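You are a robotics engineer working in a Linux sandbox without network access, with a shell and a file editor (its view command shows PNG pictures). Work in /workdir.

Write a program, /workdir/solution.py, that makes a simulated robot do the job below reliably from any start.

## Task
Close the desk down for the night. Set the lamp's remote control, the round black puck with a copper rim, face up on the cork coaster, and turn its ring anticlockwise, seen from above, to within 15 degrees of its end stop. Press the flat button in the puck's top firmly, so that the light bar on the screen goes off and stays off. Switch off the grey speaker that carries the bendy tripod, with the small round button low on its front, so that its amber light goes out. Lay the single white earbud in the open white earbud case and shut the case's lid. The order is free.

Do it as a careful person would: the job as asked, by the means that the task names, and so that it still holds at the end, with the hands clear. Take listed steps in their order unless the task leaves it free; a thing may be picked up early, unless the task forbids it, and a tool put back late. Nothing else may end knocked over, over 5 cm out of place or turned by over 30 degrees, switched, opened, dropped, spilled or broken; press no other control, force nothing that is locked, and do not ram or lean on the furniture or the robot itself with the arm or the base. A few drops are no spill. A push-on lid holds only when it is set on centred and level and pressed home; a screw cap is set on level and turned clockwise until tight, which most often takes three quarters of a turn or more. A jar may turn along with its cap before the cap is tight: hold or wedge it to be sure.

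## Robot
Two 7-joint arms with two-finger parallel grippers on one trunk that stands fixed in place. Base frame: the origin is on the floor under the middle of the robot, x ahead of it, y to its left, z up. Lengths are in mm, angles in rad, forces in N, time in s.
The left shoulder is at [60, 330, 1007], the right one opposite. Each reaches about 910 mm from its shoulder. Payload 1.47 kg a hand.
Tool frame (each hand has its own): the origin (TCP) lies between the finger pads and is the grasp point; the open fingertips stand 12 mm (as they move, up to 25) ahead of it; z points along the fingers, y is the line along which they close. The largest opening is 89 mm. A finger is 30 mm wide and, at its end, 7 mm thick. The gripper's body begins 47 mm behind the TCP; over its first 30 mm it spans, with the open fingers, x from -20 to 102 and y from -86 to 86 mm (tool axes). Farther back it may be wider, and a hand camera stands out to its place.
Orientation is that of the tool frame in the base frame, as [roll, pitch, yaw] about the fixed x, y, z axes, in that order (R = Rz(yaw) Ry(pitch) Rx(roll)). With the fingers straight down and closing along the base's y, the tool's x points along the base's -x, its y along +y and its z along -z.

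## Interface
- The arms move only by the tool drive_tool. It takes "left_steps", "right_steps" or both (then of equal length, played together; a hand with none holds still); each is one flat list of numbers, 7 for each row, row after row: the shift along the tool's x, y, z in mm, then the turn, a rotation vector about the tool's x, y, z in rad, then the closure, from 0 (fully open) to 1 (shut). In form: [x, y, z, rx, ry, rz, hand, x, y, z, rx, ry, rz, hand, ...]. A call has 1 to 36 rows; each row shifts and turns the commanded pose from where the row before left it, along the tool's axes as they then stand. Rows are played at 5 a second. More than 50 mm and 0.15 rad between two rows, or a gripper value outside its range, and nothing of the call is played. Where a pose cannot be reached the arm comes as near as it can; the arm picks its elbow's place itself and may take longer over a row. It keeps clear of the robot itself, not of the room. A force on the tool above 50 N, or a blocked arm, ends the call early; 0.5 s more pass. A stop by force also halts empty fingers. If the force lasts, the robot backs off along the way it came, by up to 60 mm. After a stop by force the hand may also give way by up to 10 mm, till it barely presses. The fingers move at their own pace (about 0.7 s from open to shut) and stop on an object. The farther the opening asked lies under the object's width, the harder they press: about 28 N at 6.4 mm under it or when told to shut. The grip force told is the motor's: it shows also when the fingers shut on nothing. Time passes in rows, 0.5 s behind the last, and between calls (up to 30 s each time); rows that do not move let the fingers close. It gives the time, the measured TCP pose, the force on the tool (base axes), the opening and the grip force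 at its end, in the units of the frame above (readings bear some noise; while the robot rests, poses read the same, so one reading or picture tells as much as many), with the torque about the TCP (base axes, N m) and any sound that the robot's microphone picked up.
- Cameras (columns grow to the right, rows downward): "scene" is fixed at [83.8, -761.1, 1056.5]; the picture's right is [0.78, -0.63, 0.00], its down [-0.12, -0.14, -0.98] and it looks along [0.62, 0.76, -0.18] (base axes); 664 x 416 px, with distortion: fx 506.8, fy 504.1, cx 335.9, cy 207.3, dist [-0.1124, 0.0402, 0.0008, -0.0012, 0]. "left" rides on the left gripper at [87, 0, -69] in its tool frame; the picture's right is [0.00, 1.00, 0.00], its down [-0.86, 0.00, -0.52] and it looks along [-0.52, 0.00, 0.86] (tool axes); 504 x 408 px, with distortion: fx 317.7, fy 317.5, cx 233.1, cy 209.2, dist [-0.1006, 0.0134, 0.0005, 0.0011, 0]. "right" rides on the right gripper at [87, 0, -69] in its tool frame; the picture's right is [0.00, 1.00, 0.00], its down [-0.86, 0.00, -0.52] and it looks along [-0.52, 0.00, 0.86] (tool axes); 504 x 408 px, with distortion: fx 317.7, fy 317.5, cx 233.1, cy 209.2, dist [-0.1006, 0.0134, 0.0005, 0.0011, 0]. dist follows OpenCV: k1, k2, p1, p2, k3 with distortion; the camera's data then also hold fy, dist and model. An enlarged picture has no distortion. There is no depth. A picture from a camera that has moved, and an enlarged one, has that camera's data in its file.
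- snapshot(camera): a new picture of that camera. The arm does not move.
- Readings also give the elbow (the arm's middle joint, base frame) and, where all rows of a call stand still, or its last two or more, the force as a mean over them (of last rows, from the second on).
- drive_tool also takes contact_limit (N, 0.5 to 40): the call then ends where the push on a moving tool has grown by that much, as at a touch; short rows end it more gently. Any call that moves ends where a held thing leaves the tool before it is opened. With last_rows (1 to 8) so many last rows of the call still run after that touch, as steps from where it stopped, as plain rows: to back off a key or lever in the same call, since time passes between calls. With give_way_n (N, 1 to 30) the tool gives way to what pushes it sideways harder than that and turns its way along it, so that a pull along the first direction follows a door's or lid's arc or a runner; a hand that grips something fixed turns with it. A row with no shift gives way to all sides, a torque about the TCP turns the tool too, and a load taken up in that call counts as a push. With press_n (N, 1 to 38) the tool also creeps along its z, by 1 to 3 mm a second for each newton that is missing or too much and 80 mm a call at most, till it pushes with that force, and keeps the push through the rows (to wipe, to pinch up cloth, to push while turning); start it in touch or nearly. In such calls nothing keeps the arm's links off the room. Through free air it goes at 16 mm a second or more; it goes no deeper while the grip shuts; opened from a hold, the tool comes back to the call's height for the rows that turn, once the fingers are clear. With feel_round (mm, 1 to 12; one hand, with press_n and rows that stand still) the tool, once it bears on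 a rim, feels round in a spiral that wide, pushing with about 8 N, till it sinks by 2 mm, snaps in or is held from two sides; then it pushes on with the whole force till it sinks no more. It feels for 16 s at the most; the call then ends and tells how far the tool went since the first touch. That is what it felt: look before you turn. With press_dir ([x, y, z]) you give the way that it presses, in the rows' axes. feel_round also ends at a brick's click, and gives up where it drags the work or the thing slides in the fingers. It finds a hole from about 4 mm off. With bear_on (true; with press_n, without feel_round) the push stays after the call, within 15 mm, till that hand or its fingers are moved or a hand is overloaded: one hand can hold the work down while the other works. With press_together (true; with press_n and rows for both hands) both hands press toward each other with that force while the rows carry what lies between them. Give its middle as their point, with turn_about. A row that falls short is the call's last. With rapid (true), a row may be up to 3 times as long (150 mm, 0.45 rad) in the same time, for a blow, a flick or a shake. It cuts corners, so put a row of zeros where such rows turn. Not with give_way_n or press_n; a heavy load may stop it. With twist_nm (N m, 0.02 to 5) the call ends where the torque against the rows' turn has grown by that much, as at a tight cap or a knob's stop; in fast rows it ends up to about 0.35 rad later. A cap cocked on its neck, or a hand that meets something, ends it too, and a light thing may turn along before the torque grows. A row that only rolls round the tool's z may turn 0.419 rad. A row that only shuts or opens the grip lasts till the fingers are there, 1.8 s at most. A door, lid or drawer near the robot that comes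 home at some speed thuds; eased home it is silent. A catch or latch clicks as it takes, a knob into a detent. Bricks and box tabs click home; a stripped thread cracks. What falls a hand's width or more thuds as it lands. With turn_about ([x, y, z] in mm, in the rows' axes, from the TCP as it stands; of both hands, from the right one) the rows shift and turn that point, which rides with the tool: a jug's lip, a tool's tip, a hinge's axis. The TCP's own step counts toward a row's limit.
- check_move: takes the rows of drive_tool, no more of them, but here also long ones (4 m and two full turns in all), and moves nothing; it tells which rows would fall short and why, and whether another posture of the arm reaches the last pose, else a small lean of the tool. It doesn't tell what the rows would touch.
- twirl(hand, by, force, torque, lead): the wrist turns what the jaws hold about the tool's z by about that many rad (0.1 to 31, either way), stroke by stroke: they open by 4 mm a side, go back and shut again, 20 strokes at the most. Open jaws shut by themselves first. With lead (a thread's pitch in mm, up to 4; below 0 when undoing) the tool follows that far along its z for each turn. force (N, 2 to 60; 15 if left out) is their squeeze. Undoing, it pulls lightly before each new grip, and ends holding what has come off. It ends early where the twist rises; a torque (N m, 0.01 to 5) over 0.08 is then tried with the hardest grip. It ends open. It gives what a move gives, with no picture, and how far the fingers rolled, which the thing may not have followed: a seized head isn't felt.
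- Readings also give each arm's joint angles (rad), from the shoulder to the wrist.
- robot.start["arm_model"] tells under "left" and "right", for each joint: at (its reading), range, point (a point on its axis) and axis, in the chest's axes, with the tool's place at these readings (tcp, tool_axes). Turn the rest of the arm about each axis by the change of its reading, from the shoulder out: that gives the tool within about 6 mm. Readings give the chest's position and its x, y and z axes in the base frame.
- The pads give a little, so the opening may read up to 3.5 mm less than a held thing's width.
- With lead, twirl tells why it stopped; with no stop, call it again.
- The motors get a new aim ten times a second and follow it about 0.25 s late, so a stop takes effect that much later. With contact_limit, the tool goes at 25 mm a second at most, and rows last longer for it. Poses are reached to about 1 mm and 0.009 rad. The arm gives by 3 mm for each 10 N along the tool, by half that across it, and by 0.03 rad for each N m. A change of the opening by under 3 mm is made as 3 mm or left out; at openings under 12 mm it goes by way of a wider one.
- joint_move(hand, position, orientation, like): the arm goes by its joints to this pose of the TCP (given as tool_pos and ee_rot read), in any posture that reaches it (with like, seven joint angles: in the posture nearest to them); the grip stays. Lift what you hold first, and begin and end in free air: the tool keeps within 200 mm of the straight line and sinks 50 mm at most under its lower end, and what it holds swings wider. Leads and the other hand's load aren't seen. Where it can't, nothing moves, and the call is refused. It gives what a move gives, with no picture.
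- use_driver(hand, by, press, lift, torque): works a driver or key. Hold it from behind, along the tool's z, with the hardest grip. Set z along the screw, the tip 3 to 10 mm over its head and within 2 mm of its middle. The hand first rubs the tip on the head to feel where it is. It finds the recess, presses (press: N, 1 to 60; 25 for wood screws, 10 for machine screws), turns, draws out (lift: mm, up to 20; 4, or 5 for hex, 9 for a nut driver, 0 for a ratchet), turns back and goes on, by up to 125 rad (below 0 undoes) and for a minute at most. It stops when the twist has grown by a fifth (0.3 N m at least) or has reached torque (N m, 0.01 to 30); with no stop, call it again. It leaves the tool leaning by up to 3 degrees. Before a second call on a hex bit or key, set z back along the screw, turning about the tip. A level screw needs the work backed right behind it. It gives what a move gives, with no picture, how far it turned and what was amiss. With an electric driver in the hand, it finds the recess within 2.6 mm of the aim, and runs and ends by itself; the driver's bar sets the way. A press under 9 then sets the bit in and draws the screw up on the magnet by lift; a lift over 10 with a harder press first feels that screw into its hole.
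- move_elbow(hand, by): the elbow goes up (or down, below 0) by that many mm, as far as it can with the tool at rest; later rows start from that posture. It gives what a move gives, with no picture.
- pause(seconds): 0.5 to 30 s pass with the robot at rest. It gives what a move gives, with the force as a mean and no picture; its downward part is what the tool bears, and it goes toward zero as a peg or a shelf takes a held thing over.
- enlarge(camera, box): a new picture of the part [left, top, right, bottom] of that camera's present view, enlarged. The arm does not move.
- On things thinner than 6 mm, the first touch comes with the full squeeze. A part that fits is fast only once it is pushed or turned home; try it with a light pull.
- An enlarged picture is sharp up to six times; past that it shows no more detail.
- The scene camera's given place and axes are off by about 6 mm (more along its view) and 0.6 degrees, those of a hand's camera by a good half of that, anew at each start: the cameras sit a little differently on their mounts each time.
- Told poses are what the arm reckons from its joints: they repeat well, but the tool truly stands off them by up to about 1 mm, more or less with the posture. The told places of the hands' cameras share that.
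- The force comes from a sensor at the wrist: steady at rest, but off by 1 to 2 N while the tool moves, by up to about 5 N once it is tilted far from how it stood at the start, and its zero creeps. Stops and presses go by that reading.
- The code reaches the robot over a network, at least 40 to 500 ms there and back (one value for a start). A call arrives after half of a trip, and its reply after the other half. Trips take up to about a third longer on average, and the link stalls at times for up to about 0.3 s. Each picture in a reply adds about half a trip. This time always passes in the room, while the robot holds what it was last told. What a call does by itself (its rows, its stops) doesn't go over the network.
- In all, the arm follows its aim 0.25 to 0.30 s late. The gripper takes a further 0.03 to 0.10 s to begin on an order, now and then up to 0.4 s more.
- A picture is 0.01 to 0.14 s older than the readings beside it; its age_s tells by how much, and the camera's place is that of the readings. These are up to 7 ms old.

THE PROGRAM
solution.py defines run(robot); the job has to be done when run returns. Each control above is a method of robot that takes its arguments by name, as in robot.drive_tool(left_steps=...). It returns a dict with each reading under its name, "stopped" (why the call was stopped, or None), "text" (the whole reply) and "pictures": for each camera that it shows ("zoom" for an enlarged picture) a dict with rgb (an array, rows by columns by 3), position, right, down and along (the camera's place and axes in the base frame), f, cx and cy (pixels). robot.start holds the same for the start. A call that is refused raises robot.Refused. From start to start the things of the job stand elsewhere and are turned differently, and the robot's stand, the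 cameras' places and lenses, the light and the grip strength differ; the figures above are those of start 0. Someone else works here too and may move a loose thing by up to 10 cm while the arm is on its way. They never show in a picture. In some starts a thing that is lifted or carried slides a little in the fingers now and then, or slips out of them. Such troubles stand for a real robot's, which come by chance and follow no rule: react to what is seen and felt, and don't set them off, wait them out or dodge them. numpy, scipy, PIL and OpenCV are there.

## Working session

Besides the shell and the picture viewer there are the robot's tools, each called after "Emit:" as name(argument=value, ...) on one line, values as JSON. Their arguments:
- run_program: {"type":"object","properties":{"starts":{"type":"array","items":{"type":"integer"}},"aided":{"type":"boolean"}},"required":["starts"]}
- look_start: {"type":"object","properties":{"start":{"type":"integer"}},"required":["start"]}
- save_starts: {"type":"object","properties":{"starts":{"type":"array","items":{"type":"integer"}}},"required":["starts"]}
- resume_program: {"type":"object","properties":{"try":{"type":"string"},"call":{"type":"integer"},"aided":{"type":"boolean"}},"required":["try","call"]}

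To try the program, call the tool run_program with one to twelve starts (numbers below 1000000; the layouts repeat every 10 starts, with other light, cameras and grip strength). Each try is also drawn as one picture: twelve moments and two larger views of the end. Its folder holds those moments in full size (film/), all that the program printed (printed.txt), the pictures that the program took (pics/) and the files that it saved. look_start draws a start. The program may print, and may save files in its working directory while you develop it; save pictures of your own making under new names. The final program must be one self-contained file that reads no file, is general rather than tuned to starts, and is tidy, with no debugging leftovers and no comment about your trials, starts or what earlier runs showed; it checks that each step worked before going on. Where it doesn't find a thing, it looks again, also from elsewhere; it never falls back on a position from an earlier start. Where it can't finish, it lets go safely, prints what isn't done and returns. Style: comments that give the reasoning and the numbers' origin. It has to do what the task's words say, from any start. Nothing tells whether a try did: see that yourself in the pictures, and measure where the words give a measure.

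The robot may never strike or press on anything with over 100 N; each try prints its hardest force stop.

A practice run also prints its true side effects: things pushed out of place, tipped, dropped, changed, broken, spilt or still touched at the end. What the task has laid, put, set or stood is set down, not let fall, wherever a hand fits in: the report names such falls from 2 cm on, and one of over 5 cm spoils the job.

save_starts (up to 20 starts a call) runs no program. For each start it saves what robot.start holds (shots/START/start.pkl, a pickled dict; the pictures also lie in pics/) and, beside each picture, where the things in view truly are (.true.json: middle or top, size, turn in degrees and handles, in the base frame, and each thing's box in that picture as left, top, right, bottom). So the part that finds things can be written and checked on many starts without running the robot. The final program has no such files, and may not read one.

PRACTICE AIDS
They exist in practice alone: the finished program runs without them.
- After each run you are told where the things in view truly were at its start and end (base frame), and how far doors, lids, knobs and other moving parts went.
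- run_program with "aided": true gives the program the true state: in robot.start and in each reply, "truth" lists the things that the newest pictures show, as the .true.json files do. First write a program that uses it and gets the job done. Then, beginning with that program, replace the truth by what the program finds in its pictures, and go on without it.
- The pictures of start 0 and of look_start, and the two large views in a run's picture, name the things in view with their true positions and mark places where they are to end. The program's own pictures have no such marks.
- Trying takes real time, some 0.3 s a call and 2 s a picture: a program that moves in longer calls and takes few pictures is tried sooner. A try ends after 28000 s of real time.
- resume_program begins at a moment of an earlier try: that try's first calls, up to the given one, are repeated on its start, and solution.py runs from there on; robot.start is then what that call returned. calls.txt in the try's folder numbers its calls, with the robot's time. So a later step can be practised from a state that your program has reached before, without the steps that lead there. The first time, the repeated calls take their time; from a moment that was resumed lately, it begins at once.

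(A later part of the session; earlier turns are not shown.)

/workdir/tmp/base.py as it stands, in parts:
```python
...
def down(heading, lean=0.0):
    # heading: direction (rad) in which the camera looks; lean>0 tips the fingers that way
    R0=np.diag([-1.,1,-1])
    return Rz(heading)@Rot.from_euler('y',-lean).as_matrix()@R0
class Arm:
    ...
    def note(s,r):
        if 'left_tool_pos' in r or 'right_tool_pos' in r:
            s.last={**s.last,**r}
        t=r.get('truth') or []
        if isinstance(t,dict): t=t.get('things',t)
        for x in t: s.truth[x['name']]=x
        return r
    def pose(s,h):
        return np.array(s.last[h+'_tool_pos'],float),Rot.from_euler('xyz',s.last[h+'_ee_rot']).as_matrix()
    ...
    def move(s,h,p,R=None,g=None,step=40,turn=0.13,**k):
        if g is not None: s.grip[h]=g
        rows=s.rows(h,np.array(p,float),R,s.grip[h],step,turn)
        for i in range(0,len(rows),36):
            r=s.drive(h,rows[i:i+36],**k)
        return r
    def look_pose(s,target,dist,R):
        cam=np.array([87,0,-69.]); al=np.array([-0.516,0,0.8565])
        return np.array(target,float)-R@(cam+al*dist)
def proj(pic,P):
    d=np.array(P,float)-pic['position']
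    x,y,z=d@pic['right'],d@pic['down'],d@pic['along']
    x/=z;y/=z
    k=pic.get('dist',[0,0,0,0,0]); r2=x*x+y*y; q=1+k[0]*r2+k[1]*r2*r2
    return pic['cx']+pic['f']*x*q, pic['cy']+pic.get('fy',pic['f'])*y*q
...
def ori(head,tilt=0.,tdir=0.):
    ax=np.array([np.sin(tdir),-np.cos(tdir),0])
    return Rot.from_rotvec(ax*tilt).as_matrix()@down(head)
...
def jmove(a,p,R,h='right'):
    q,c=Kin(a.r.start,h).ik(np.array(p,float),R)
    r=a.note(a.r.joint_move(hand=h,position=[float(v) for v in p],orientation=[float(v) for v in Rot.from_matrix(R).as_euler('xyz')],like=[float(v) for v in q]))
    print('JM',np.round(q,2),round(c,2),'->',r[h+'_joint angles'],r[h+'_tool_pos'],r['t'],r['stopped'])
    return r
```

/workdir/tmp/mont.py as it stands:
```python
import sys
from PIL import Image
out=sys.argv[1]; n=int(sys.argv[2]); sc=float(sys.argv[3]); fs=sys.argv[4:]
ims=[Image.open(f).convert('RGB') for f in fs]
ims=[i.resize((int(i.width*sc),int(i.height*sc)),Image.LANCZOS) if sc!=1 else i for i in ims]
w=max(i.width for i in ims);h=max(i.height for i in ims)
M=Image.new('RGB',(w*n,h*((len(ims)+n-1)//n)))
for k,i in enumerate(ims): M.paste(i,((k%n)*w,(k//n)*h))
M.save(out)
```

Emit:
run_program(starts=[0], aided=true)

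```text
start 0: the program ran to its end; ended at 60 s after 51 calls; force stops 0; side effects: none; picture: runs/012_start0/film.png
truly, at the start (base frame, mm): lamp controller middle [560.0, -120.0, 771.0], turned -90.0 degrees; coaster middle [570.0, 20.0, 766.0], turned -90.0 degrees; brightness ring middle [560.0, -120.0, 787.0], turned to 150.0 degrees (shut 0.0, open 180.0); lamp button middle [560.0, -120.0, 794.0], slid to -0.0 (shut 0.0, open 2.0); bench speaker power button middle [771.0, -368.0, 920.0], slid to -0.0 (shut 0.0, open 2.0); earbud middle [533.0, -199.0, 768.0], turned 68.0 degrees; earbud case middle [628.0, -354.0, 767.0], turned 173.0 degrees; earbud case lid middle [624.0, -386.0, 795.0], turned to 100.0 degrees (shut 0.0, open 105.0); paper towel middle [540.0, 177.0, 768.0], its own corners [[470.0, 132.0, 760.0], [490.0, 118.0, 784.0], [588.0, 108.0, 768.0], [569.0, 105.0, 763.0]], 53% lying open; menu key middle [683.0, 72.0, 774.0], slid to -0.0 (shut 0.0, open 1.0); second ctrl key middle [688.0, 44.0, 774.0], slid to -0.0 (shut 0.0, open 1.0); second alt key middle [678.0, 97.0, 774.0], slid to -0.0 (shut 0.0, open 1.0); left key middle [693.0, 17.0, 774.0], slid to -0.0 (shut 0.0, open 1.0); down key middle [697.0, -2.0, 774.0], slid to -0.0 (shut 0.0, open 1.0); second shift key middle [706.0, 55.0, 775.0], slid to -0.0 (shut 0.0, open 1.0); slash key middle [701.0, 85.0, 775.0], slid to -0.0 (shut 0.0, open 1.0)
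truly, at the end (base frame, mm): lamp controller middle [571.0, 21.0, 777.0], turned -72.0 degrees; coaster middle [571.0, 20.0, 766.0], turned -89.0 degrees; brightness ring middle [571.0, 21.0, 793.0], turned to 0.0 degrees (shut 0.0, open 180.0); lamp button middle [571.0, 21.0, 800.0], slid to -0.0 (shut 0.0, open 2.0); bench speaker power button middle [771.0, -368.0, 920.0], slid to -0.0 (shut 0.0, open 2.0); earbud middle [533.0, -199.0, 768.0], turned 68.0 degrees; earbud case middle [628.0, -354.0, 767.0], turned 173.0 degrees; earbud case lid middle [624.0, -386.0, 795.0], turned to 100.0 degrees (shut 0.0, open 105.0); second ctrl key middle [688.0, 44.0, 774.0], slid to -0.0 (shut 0.0, open 1.0); menu key middle [683.0, 72.0, 774.0], slid to -0.0 (shut 0.0, open 1.0); paper towel middle [540.0, 177.0, 768.0], its own corners [[470.0, 132.0, 760.0], [490.0, 118.0, 784.0], [588.0, 108.0, 768.0], [569.0, 105.0, 763.0]], 53% lying open; left key middle [693.0, 17.0, 774.0], slid to -0.0 (shut 0.0, open 1.0); second alt key middle [678.0, 97.0, 774.0], slid to -0.0 (shut 0.0, open 1.0); down key middle [697.0, -2.0, 774.0], slid to -0.0 (shut 0.0, open 1.0); right key middle [701.0, -20.0, 774.0], slid to -0.0 (shut 0.0, open 1.0); second shift key middle [706.0, 55.0, 775.0], slid to -0.0 (shut 0.0, open 1.0)
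truly, parts that move: brightness ring turns from 0 (shut) to 180 (open) degrees: 150 at the start, -0 to 150 on the way, 0 at the end; lamp button slides from 0 (shut) to 2 (open) mm: -0 at the start, -0 to 2 on the way, -0 at the end; bench speaker power button slides from 0 (shut) to 2 (open) mm: -0 at the start, -0 to -0 on the way, -0 at the end; earbud case lid turns from 0 (shut) to 105 (open) degrees: 100 at the start, 100 to 100 on the way, 100 at the end; menu key slides from 0 (shut) to 1 (open) mm: -0 at the start, -0 to -0 on the way, -0 at the end; second ctrl key slides from 0 (shut) to 1 (open) mm: -0 at the start, -0 to -0 on the way, -0 at the end; second alt key slides from 0 (shut) to 1 (open) mm: -0 at the start, -0 to -0 on the way, -0 at the end; left key slides from 0 (shut) to 1 (open) mm: -0 at the start, -0 to -0 on the way, -0 at the end
t 31.0
    J [0.169, 0.771, 0.565, 1.532, -0.464, 0.976, -1.018] [288.2, -262.0, 1185.9]
None
    lamp controller {'centre': [570.0, 20.0, 777.0], 'yaw': -72.0, 'tilt': 0}
    brightness ring {'centre': [570.0, 20.0, 792.0], 'now': -0.0}
    coaster {'centre': [570.0, 20.0, 766.0], 'yaw': -89.0, 'tilt': 0}
right -> [570.3, 20.5, 805.0] [-3.14, -0.002, 1.888] F [-0.1, -0.3, 0.3] T [0.04, -0.03, 0.0] w 88.8 0.1 stop None t 33.3
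right -> [569.9, 19.3, 876.6] [3.142, -0.002, 1.888] F [-0.2, -0.2, 0.0] T [0.05, -0.04, 0.02] w 88.8 0.1 stop None t 34.6
JM [ 0.72  0.27 -0.02  2.02 -0.52  0.57  1.1 ] 0.01 -> [0.71, 0.269, -0.01, 2.019, -0.52, 0.572, 1.101] [530.0, 20.2, 900.0] 38.0 None
right -> [529.9, 20.0, 900.0] [-3.14, -0.438, 0.0] F [0.1, 0.3, 0.2] T [-0.05, 0.03, -0.01] w 2.6 3.4 stop None t 39.0
right -> [573.2, 19.7, 840.4] [3.136, -0.433, -0.005] F [-0.1, 0.8, 0.7] T [-0.1, 0.01, -0.03] w 0.0 23.2 stop None t 41.3
right -> [573.6, 19.8, 831.5] [-3.14, -0.438, 0.002] F [0.1, 0.6, 0.3] T [-0.08, 0.02, -0.03] w 0.0 22.7 stop None t 42.2
right -> [573.4, 19.8, 830.1] [-3.14, -0.438, 0.002] F [0.0, 0.5, 0.5] T [-0.05, 0.03, -0.03] w 0.0 22.3 stop None t 43.2
None    lamp button {'centre': [570.0, 20.0, 800.0], 'now': -0.0}
right -> [573.5, 19.7, 829.3] [3.136, -0.433, 0.003] F [0.4, 0.8, 1.1] T [-0.06, 0.01, -0.03] w 0.0 21.8 stop None t 44.4
None    lamp button {'centre': [570.0, 20.0, 799.0], 'now': 0.8}
right -> [573.9, 20.6, 827.9] [-3.14, -0.438, 0.002] F [0.0, 0.0, 2.0] T [-0.07, 0.03, -0.03] w 0.0 21.8 stop None t 45.6
click    lamp button {'centre': [570.0, 20.0, 798.0], 'now': 2.0}
right -> [573.5, 20.0, 828.0] [-3.138, -0.44, -0.009] F [0.7, 0.8, 2.7] T [-0.04, -0.02, -0.03] w 0.0 22.1 stop None t 46.8
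None    lamp button {'centre': [570.0, 20.0, 798.0], 'now': 2.0}
right -> [573.6, 20.1, 827.8] [3.14, -0.435, 0.004] F [0.4, 1.0, 5.4] T [-0.04, -0.01, -0.02] w 0.0 22.1 stop None t 48.0
None    lamp button {'centre': [570.0, 20.0, 798.0], 'now': 2.0}
right -> [573.6, 20.1, 827.6] [-3.141, -0.436, 0.004] F [-0.9, -0.2, 9.2] T [-0.07, 0.06, -0.01] w 0.0 21.9 stop None t 49.3
None    lamp button {'centre': [570.0, 20.0, 798.0], 'now': 2.0}
right -> [574.2, 20.5, 827.6] [-3.131, -0.436, -0.011] F [-0.9, -0.9, 13.4] T [-0.09, 0.09, -0.01] w 0.0 22.2 stop None t 50.6
None    lamp button {'centre': [571.0, 21.0, 798.0], 'now': 2.0}
right -> [528.8, 20.1, 890.8] [3.135, -0.433, 0.007] F [0.0, 0.6, 0.4] T [-0.08, 0.02, -0.02] w 0.0 22.7 stop None t 52.4
None
```

```bash
cd /workdir; d=$(ls -d runs/* | tail -1); sed -e 's/right -> //; s/stop None//' $d/printed.txt | cut -c1-130 | sed -n '8,40p'; ls $d/pics | grep png | tr '\n' ' '
```

```text
    J [0.576, 0.653, 0.033, 1.543, -0.026, 0.944, 1.669] [242.9, -208.9, 1207.9]
[569.9, 19.8, 805.1] [-3.14, 0.0, -1.042] F [0.4, 0.3, -0.4] T [0.02, -0.04, 0.0] w 72.9 27.8 stop stopped in row 8 (right hand): 
    lamp controller {'centre': [570.0, 20.0, 777.0], 'yaw': -90.0, 'tilt': 0}
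    brightness ring {'centre': [570.0, 20.0, 793.0], 'now': 150.0}
    coaster {'centre': [570.0, 20.0, 766.0], 'yaw': -90.0, 'tilt': 0}
[570.8, 20.1, 804.8] [-3.14, -0.002, 0.175] F [-0.9, -0.2, 5.5] T [0.0, 0.06, 0.0] w 72.9 28.0  t 24.0
    J [0.398, 0.698, 0.258, 1.55, -0.208, 0.916, 0.548] [263.9, -230.0, 1198.8]
None
    lamp controller {'centre': [571.0, 20.0, 777.0], 'yaw': -90.0, 'tilt': 0}
    brightness ring {'centre': [571.0, 20.0, 792.0], 'now': 80.8}
    coaster {'centre': [570.0, 20.0, 766.0], 'yaw': -90.0, 'tilt': 0}
[571.2, 20.3, 804.8] [-3.14, 0.0, 1.397] F [-0.7, -0.4, 5.7] T [0.03, 0.01, 0.01] w 72.9 27.7  t 27.4
    J [0.232, 0.747, 0.478, 1.534, -0.391, 0.956, -0.569] [281.2, -253.1, 1190.1]
None
    lamp controller {'centre': [571.0, 20.0, 777.0], 'yaw': -89.0, 'tilt': 0}
    brightness ring {'centre': [571.0, 20.0, 792.0], 'now': 11.1}
    coaster {'centre': [571.0, 20.0, 766.0], 'yaw': -90.0, 'tilt': 0}
[571.0, 20.1, 804.9] [-3.14, 0.0, 1.642] F [1.3, 0.4, 3.9] T [0.05, -0.04, 0.0] w 72.9 27.6  t 29.2
    J [0.201, 0.757, 0.522, 1.534, -0.429, 0.967, -0.792] [285.2, -257.9, 1188.0]
None
    lamp controller {'centre': [571.0, 20.0, 777.0], 'yaw': -86.0, 'tilt': 0}
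    brightness ring {'centre': [571.0, 20.0, 792.0], 'now': -0.0}
    coaster {'centre': [570.0, 20.0, 766.0], 'yaw': -90.0, 'tilt': 0}
[570.2, 20.7, 804.9] [-3.14, -0.002, 1.888] F [-1.2, 0.1, 4.3] T [0.01, 0.0, -0.01] w 72.9 27.7  t 31.0
    J [0.169, 0.771, 0.565, 1.532, -0.464, 0.976, -1.018] [288.2, -262.0, 1185.9]
None
    lamp controller {'centre': [570.0, 20.0, 777.0], 'yaw': -72.0, 'tilt': 0}
    brightness ring {'centre': [570.0, 20.0, 792.0], 'now': -0.0}
    coaster {'centre': [570.0, 20.0, 766.0], 'yaw': -89.0, 'tilt': 0}
[570.3, 20.5, 805.0] [-3.14, -0.002, 1.888] F [-0.1, -0.3, 0.3] T [0.04, -0.03, 0.0] w 88.8 0.1  t 33.3
[569.9, 19.3, 876.6] [3.142, -0.002, 1.888] F [-0.2, -0.2, 0.0] T [0.05, -0.04, 0.02] w 88.8 0.1  t 34.6
JM [ 0.72  0.27 -0.02  2.02 -0.52  0.57  1.1 ] 0.01 -> [0.71, 0.269, -0.01, 2.019, -0.52, 0.572, 1.101] [530.0, 20.2, 900.0] 38.0 
[529.9, 20.0, 900.0] [-3.14, -0.438, 0.0] F [0.1, 0.3, 0.2] T [-0.05, 0.03, -0.01] w 2.6 3.4  t 39.0
000_left.png 000_right.png 000_scene.png 004_left.png 005_zoom.png 013_right.png 016_right.png 019_right.png 021_right.png 023_right.png 030_right.png 031_zoom.png 032_left.png 033_zoom.png 037_right.png 040_right.png 042_right.png 044_right.png 046_right.png 048_right.png 051_right.png 053_right.png 054_zoom.png 055_left.png 056_zoom.png 059_left.png 060_zoom.png 
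```

```bash
cd /workdir; P=runs/012_start0/pics; python3 tmp/mont.py tmp/m.png 4 0.9 $P/004_left.png $P/005_zoom.png $P/033_zoom.png $P/056_zoom.png $P/013_right.png $P/023_right.png $P/031_zoom.png $P/054_zoom.png
```

```text
(no output)
```

View /workdir/tmp/m.png

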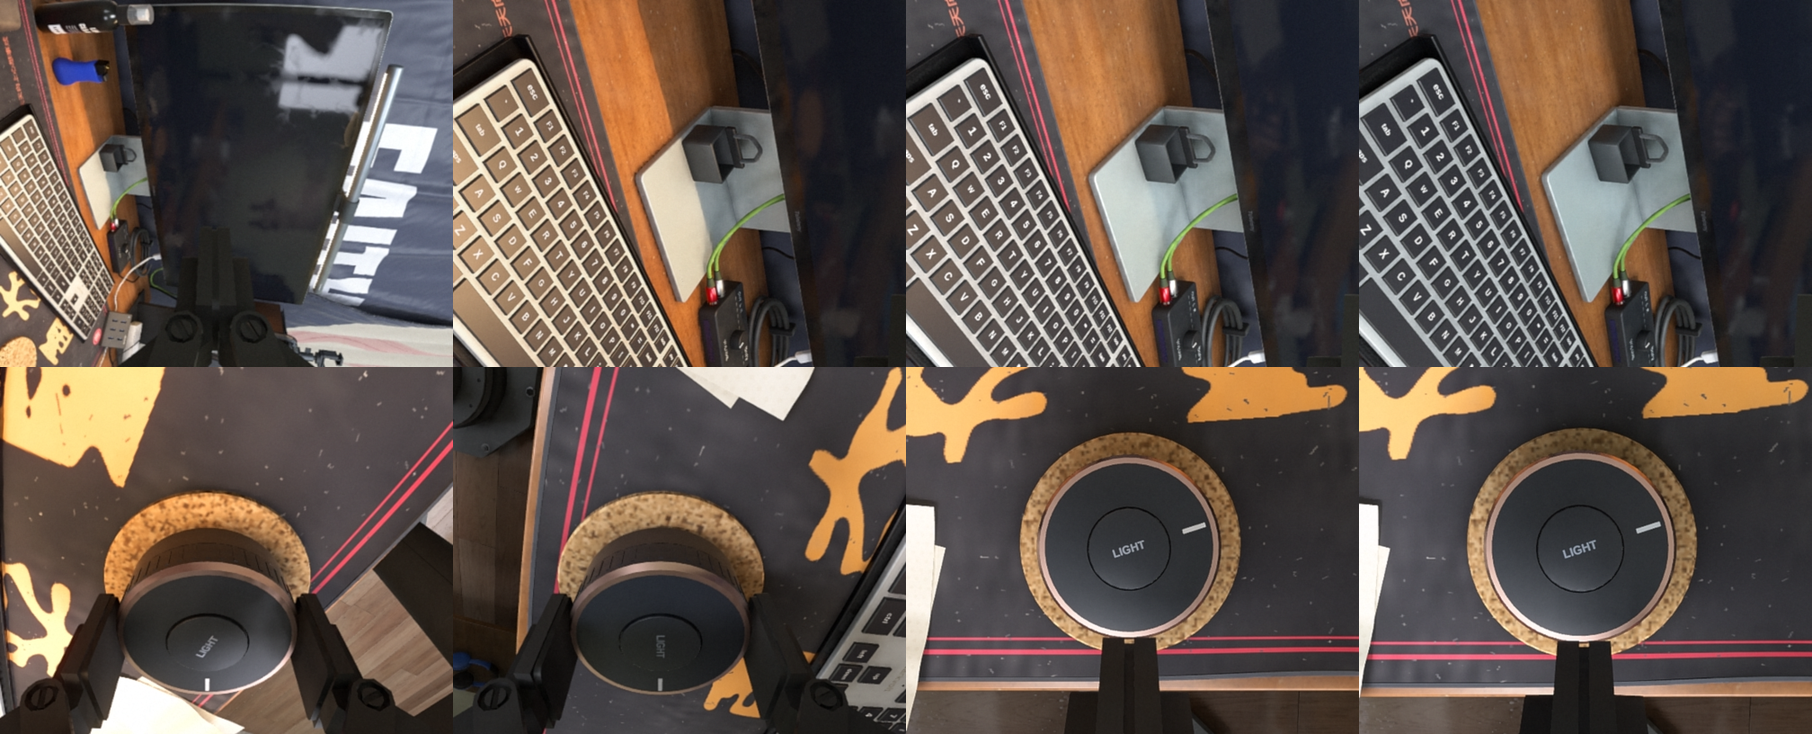

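```bash
cd /workdir; python3 - <<'E'
import cv2,numpy as np
P='runs/012_start0/pics/'
ims=[cv2.imread(P+n+'_left.png') for n in ('004','032','055','059')]
crops=[cv2.resize(i[60:340,320:470],None,fx=2,fy=2,interpolation=cv2.INTER_CUBIC) for i in ims[:3]]
def dif(a,b):
    a=cv2.GaussianBlur(a.astype(np.float32),(0,0),1);b=cv2.GaussianBlur(b.astype(np.float32),(0,0),1)
    g=np.median((a+5)/(b+5),axis=(0,1)); print(g)
    return cv2.resize(np.clip(128+2*(a-b*g),0,255).astype(np.uint8),(692,560))
cv2.imwrite('tmp/m.png',np.hstack(crops+[dif(ims[1],ims[2])]))
dif(ims[0],ims[1]);dif(ims[2],ims[3])
E
```

```text
[1.0505135 1.0581815 1.0679802]
[0.8714509 0.8942958 0.9298228]
[0.97792804 0.9779803  0.97795975]
```

View /workdir/tmp/m.png

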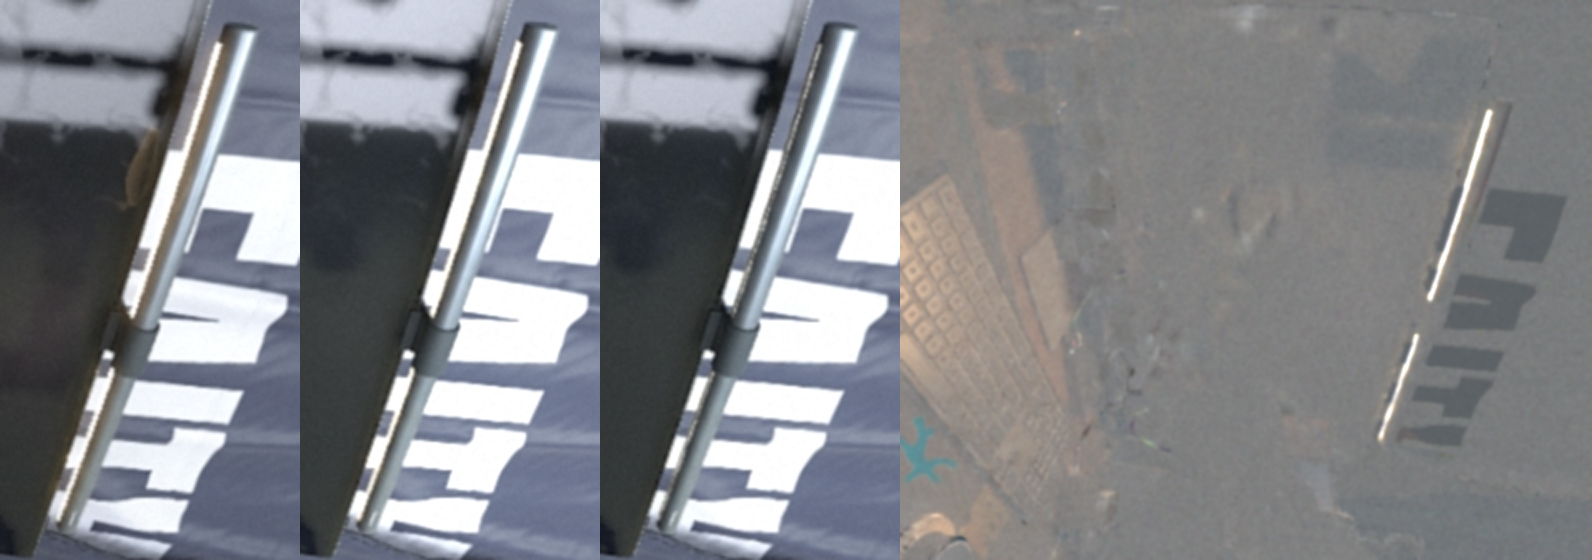

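```bash
cd /workdir; cat tmp/base.py | sed -e "s/^        print(h,'->'.*//" -e "s/^    print('JM'.*//" > solution.py; cat >> solution.py <<'E'
def run(robot):
    a=Arm(robot); T=a.truth; H='right'; d=np.radians; data={}
    def keep(name,r,cam):
        a.note(r); p=r['pictures'][cam]
        data[name]=dict(pic=p,truth=dict(T),pose=a.pose(H),width=a.last['right_width']); return p
    def S(name,cam=H): return keep(name,robot.snapshot(camera=cam),cam)
    def Z(name,pic,P,mm):
        dist=(np.array(P)-pic['position'])@pic['along']; h=mm*pic['f']/dist
        u,v=proj(pic,P)
        if not(0<u<504 and 0<v<408): return
        keep(name,robot.enlarge(camera=H,box=[int(max(0,u-h*1.235)),int(max(0,v-h)),int(min(504,u+h*1.235)),int(min(408,v+h))]),'zoom')
    C=lambda n:np.array(T[n]['centre'])
    a.move('left',[430,330,1100],g=1.0)
    jmove(a,[520,330,1020],ori(d(270),d(80),0),'left'); S('lamp','left')
    jmove(a,[520,-300,1030],ori(d(180),d(72))); S('wide')
    jmove(a,[500,-330,1020],ori(d(180),d(38))); S('s1')
    a.move(H,[500,-60,1020],ori(d(180),d(38))); S('s2')
    k=C('coaster'); m=np.array([k[0]+40,k[1]-150,763])
    for nm,hd in (('c1',100),('c2',260)):
        R=ori(d(hd),d(12)); jmove(a,a.look_pose(m,290,R),R); S(nm)
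    R=ori(d(180),d(31))
    for i,(nm,n,mm) in enumerate((('coaster','coaster',70),('puck','lamp button',55),('bud','earbud',35),('case','earbud case',65))):
        p=a.look_pose(C(n),230,R)
        if i==0: jmove(a,p,R)
        else: a.move(H,p,R)
        Z(nm+'_top_z',S(nm+'_top'),C(n),mm)
    b=C('bench speaker power button'); R=ori(d(193),d(80),d(13))
    jmove(a,b-R[:,2]*140,R); a.move(H,b-R[:,2]*140,R,0.57); Z('spk_z',S('spk'),b+[10,35,0],80)
    a.move(H,b-R[:,2]*70,R); Z('spk2_z',S('spk2'),b+[0,0,0],35)
    a.move(H,b-R[:,2]*170,R,0.84)
    def fit(h):
        h=h%360
        return h
    c=C('earbud case'); hd=fit(T['earbud case']['yaw']-90)
    if not 25<hd<325: hd=fit(hd+180); f=np.array([np.cos(d(hd)),np.sin(d(hd)),0]); p=c+[0,0,90]
    else: f=np.array([np.cos(d(hd)),np.sin(d(hd)),0]); p=c+f*55+[0,0,55]
    R=down(d(hd)); jmove(a,[p[0],p[1],930],R); a.move(H,p,R); Z('case_h_z',S('case_h'),c+[0,0,10],55)
    a.move(H,[p[0],p[1],930],R,0.68)
    c=C('earbud'); hd=fit(T['earbud']['yaw']-90)
    if not 90<hd<=270: hd=fit(hd+180)
    R=down(d(hd)); jmove(a,[c[0],c[1],930],R); a.move(H,[c[0],c[1],850],R); Z('bud_h_z',S('bud_h'),c,30)
    a.move(H,[c[0],c[1],900],R,0.0)
    c=C('lamp button'); R=down(d(120)); jmove(a,[c[0],c[1],900],R); a.move(H,[c[0],c[1],860],R); Z('puck_h_z',S('puck_h'),c,50)
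    pickle.dump(data,open('data.pkl','wb'))
E
```

```text
(no output)
```

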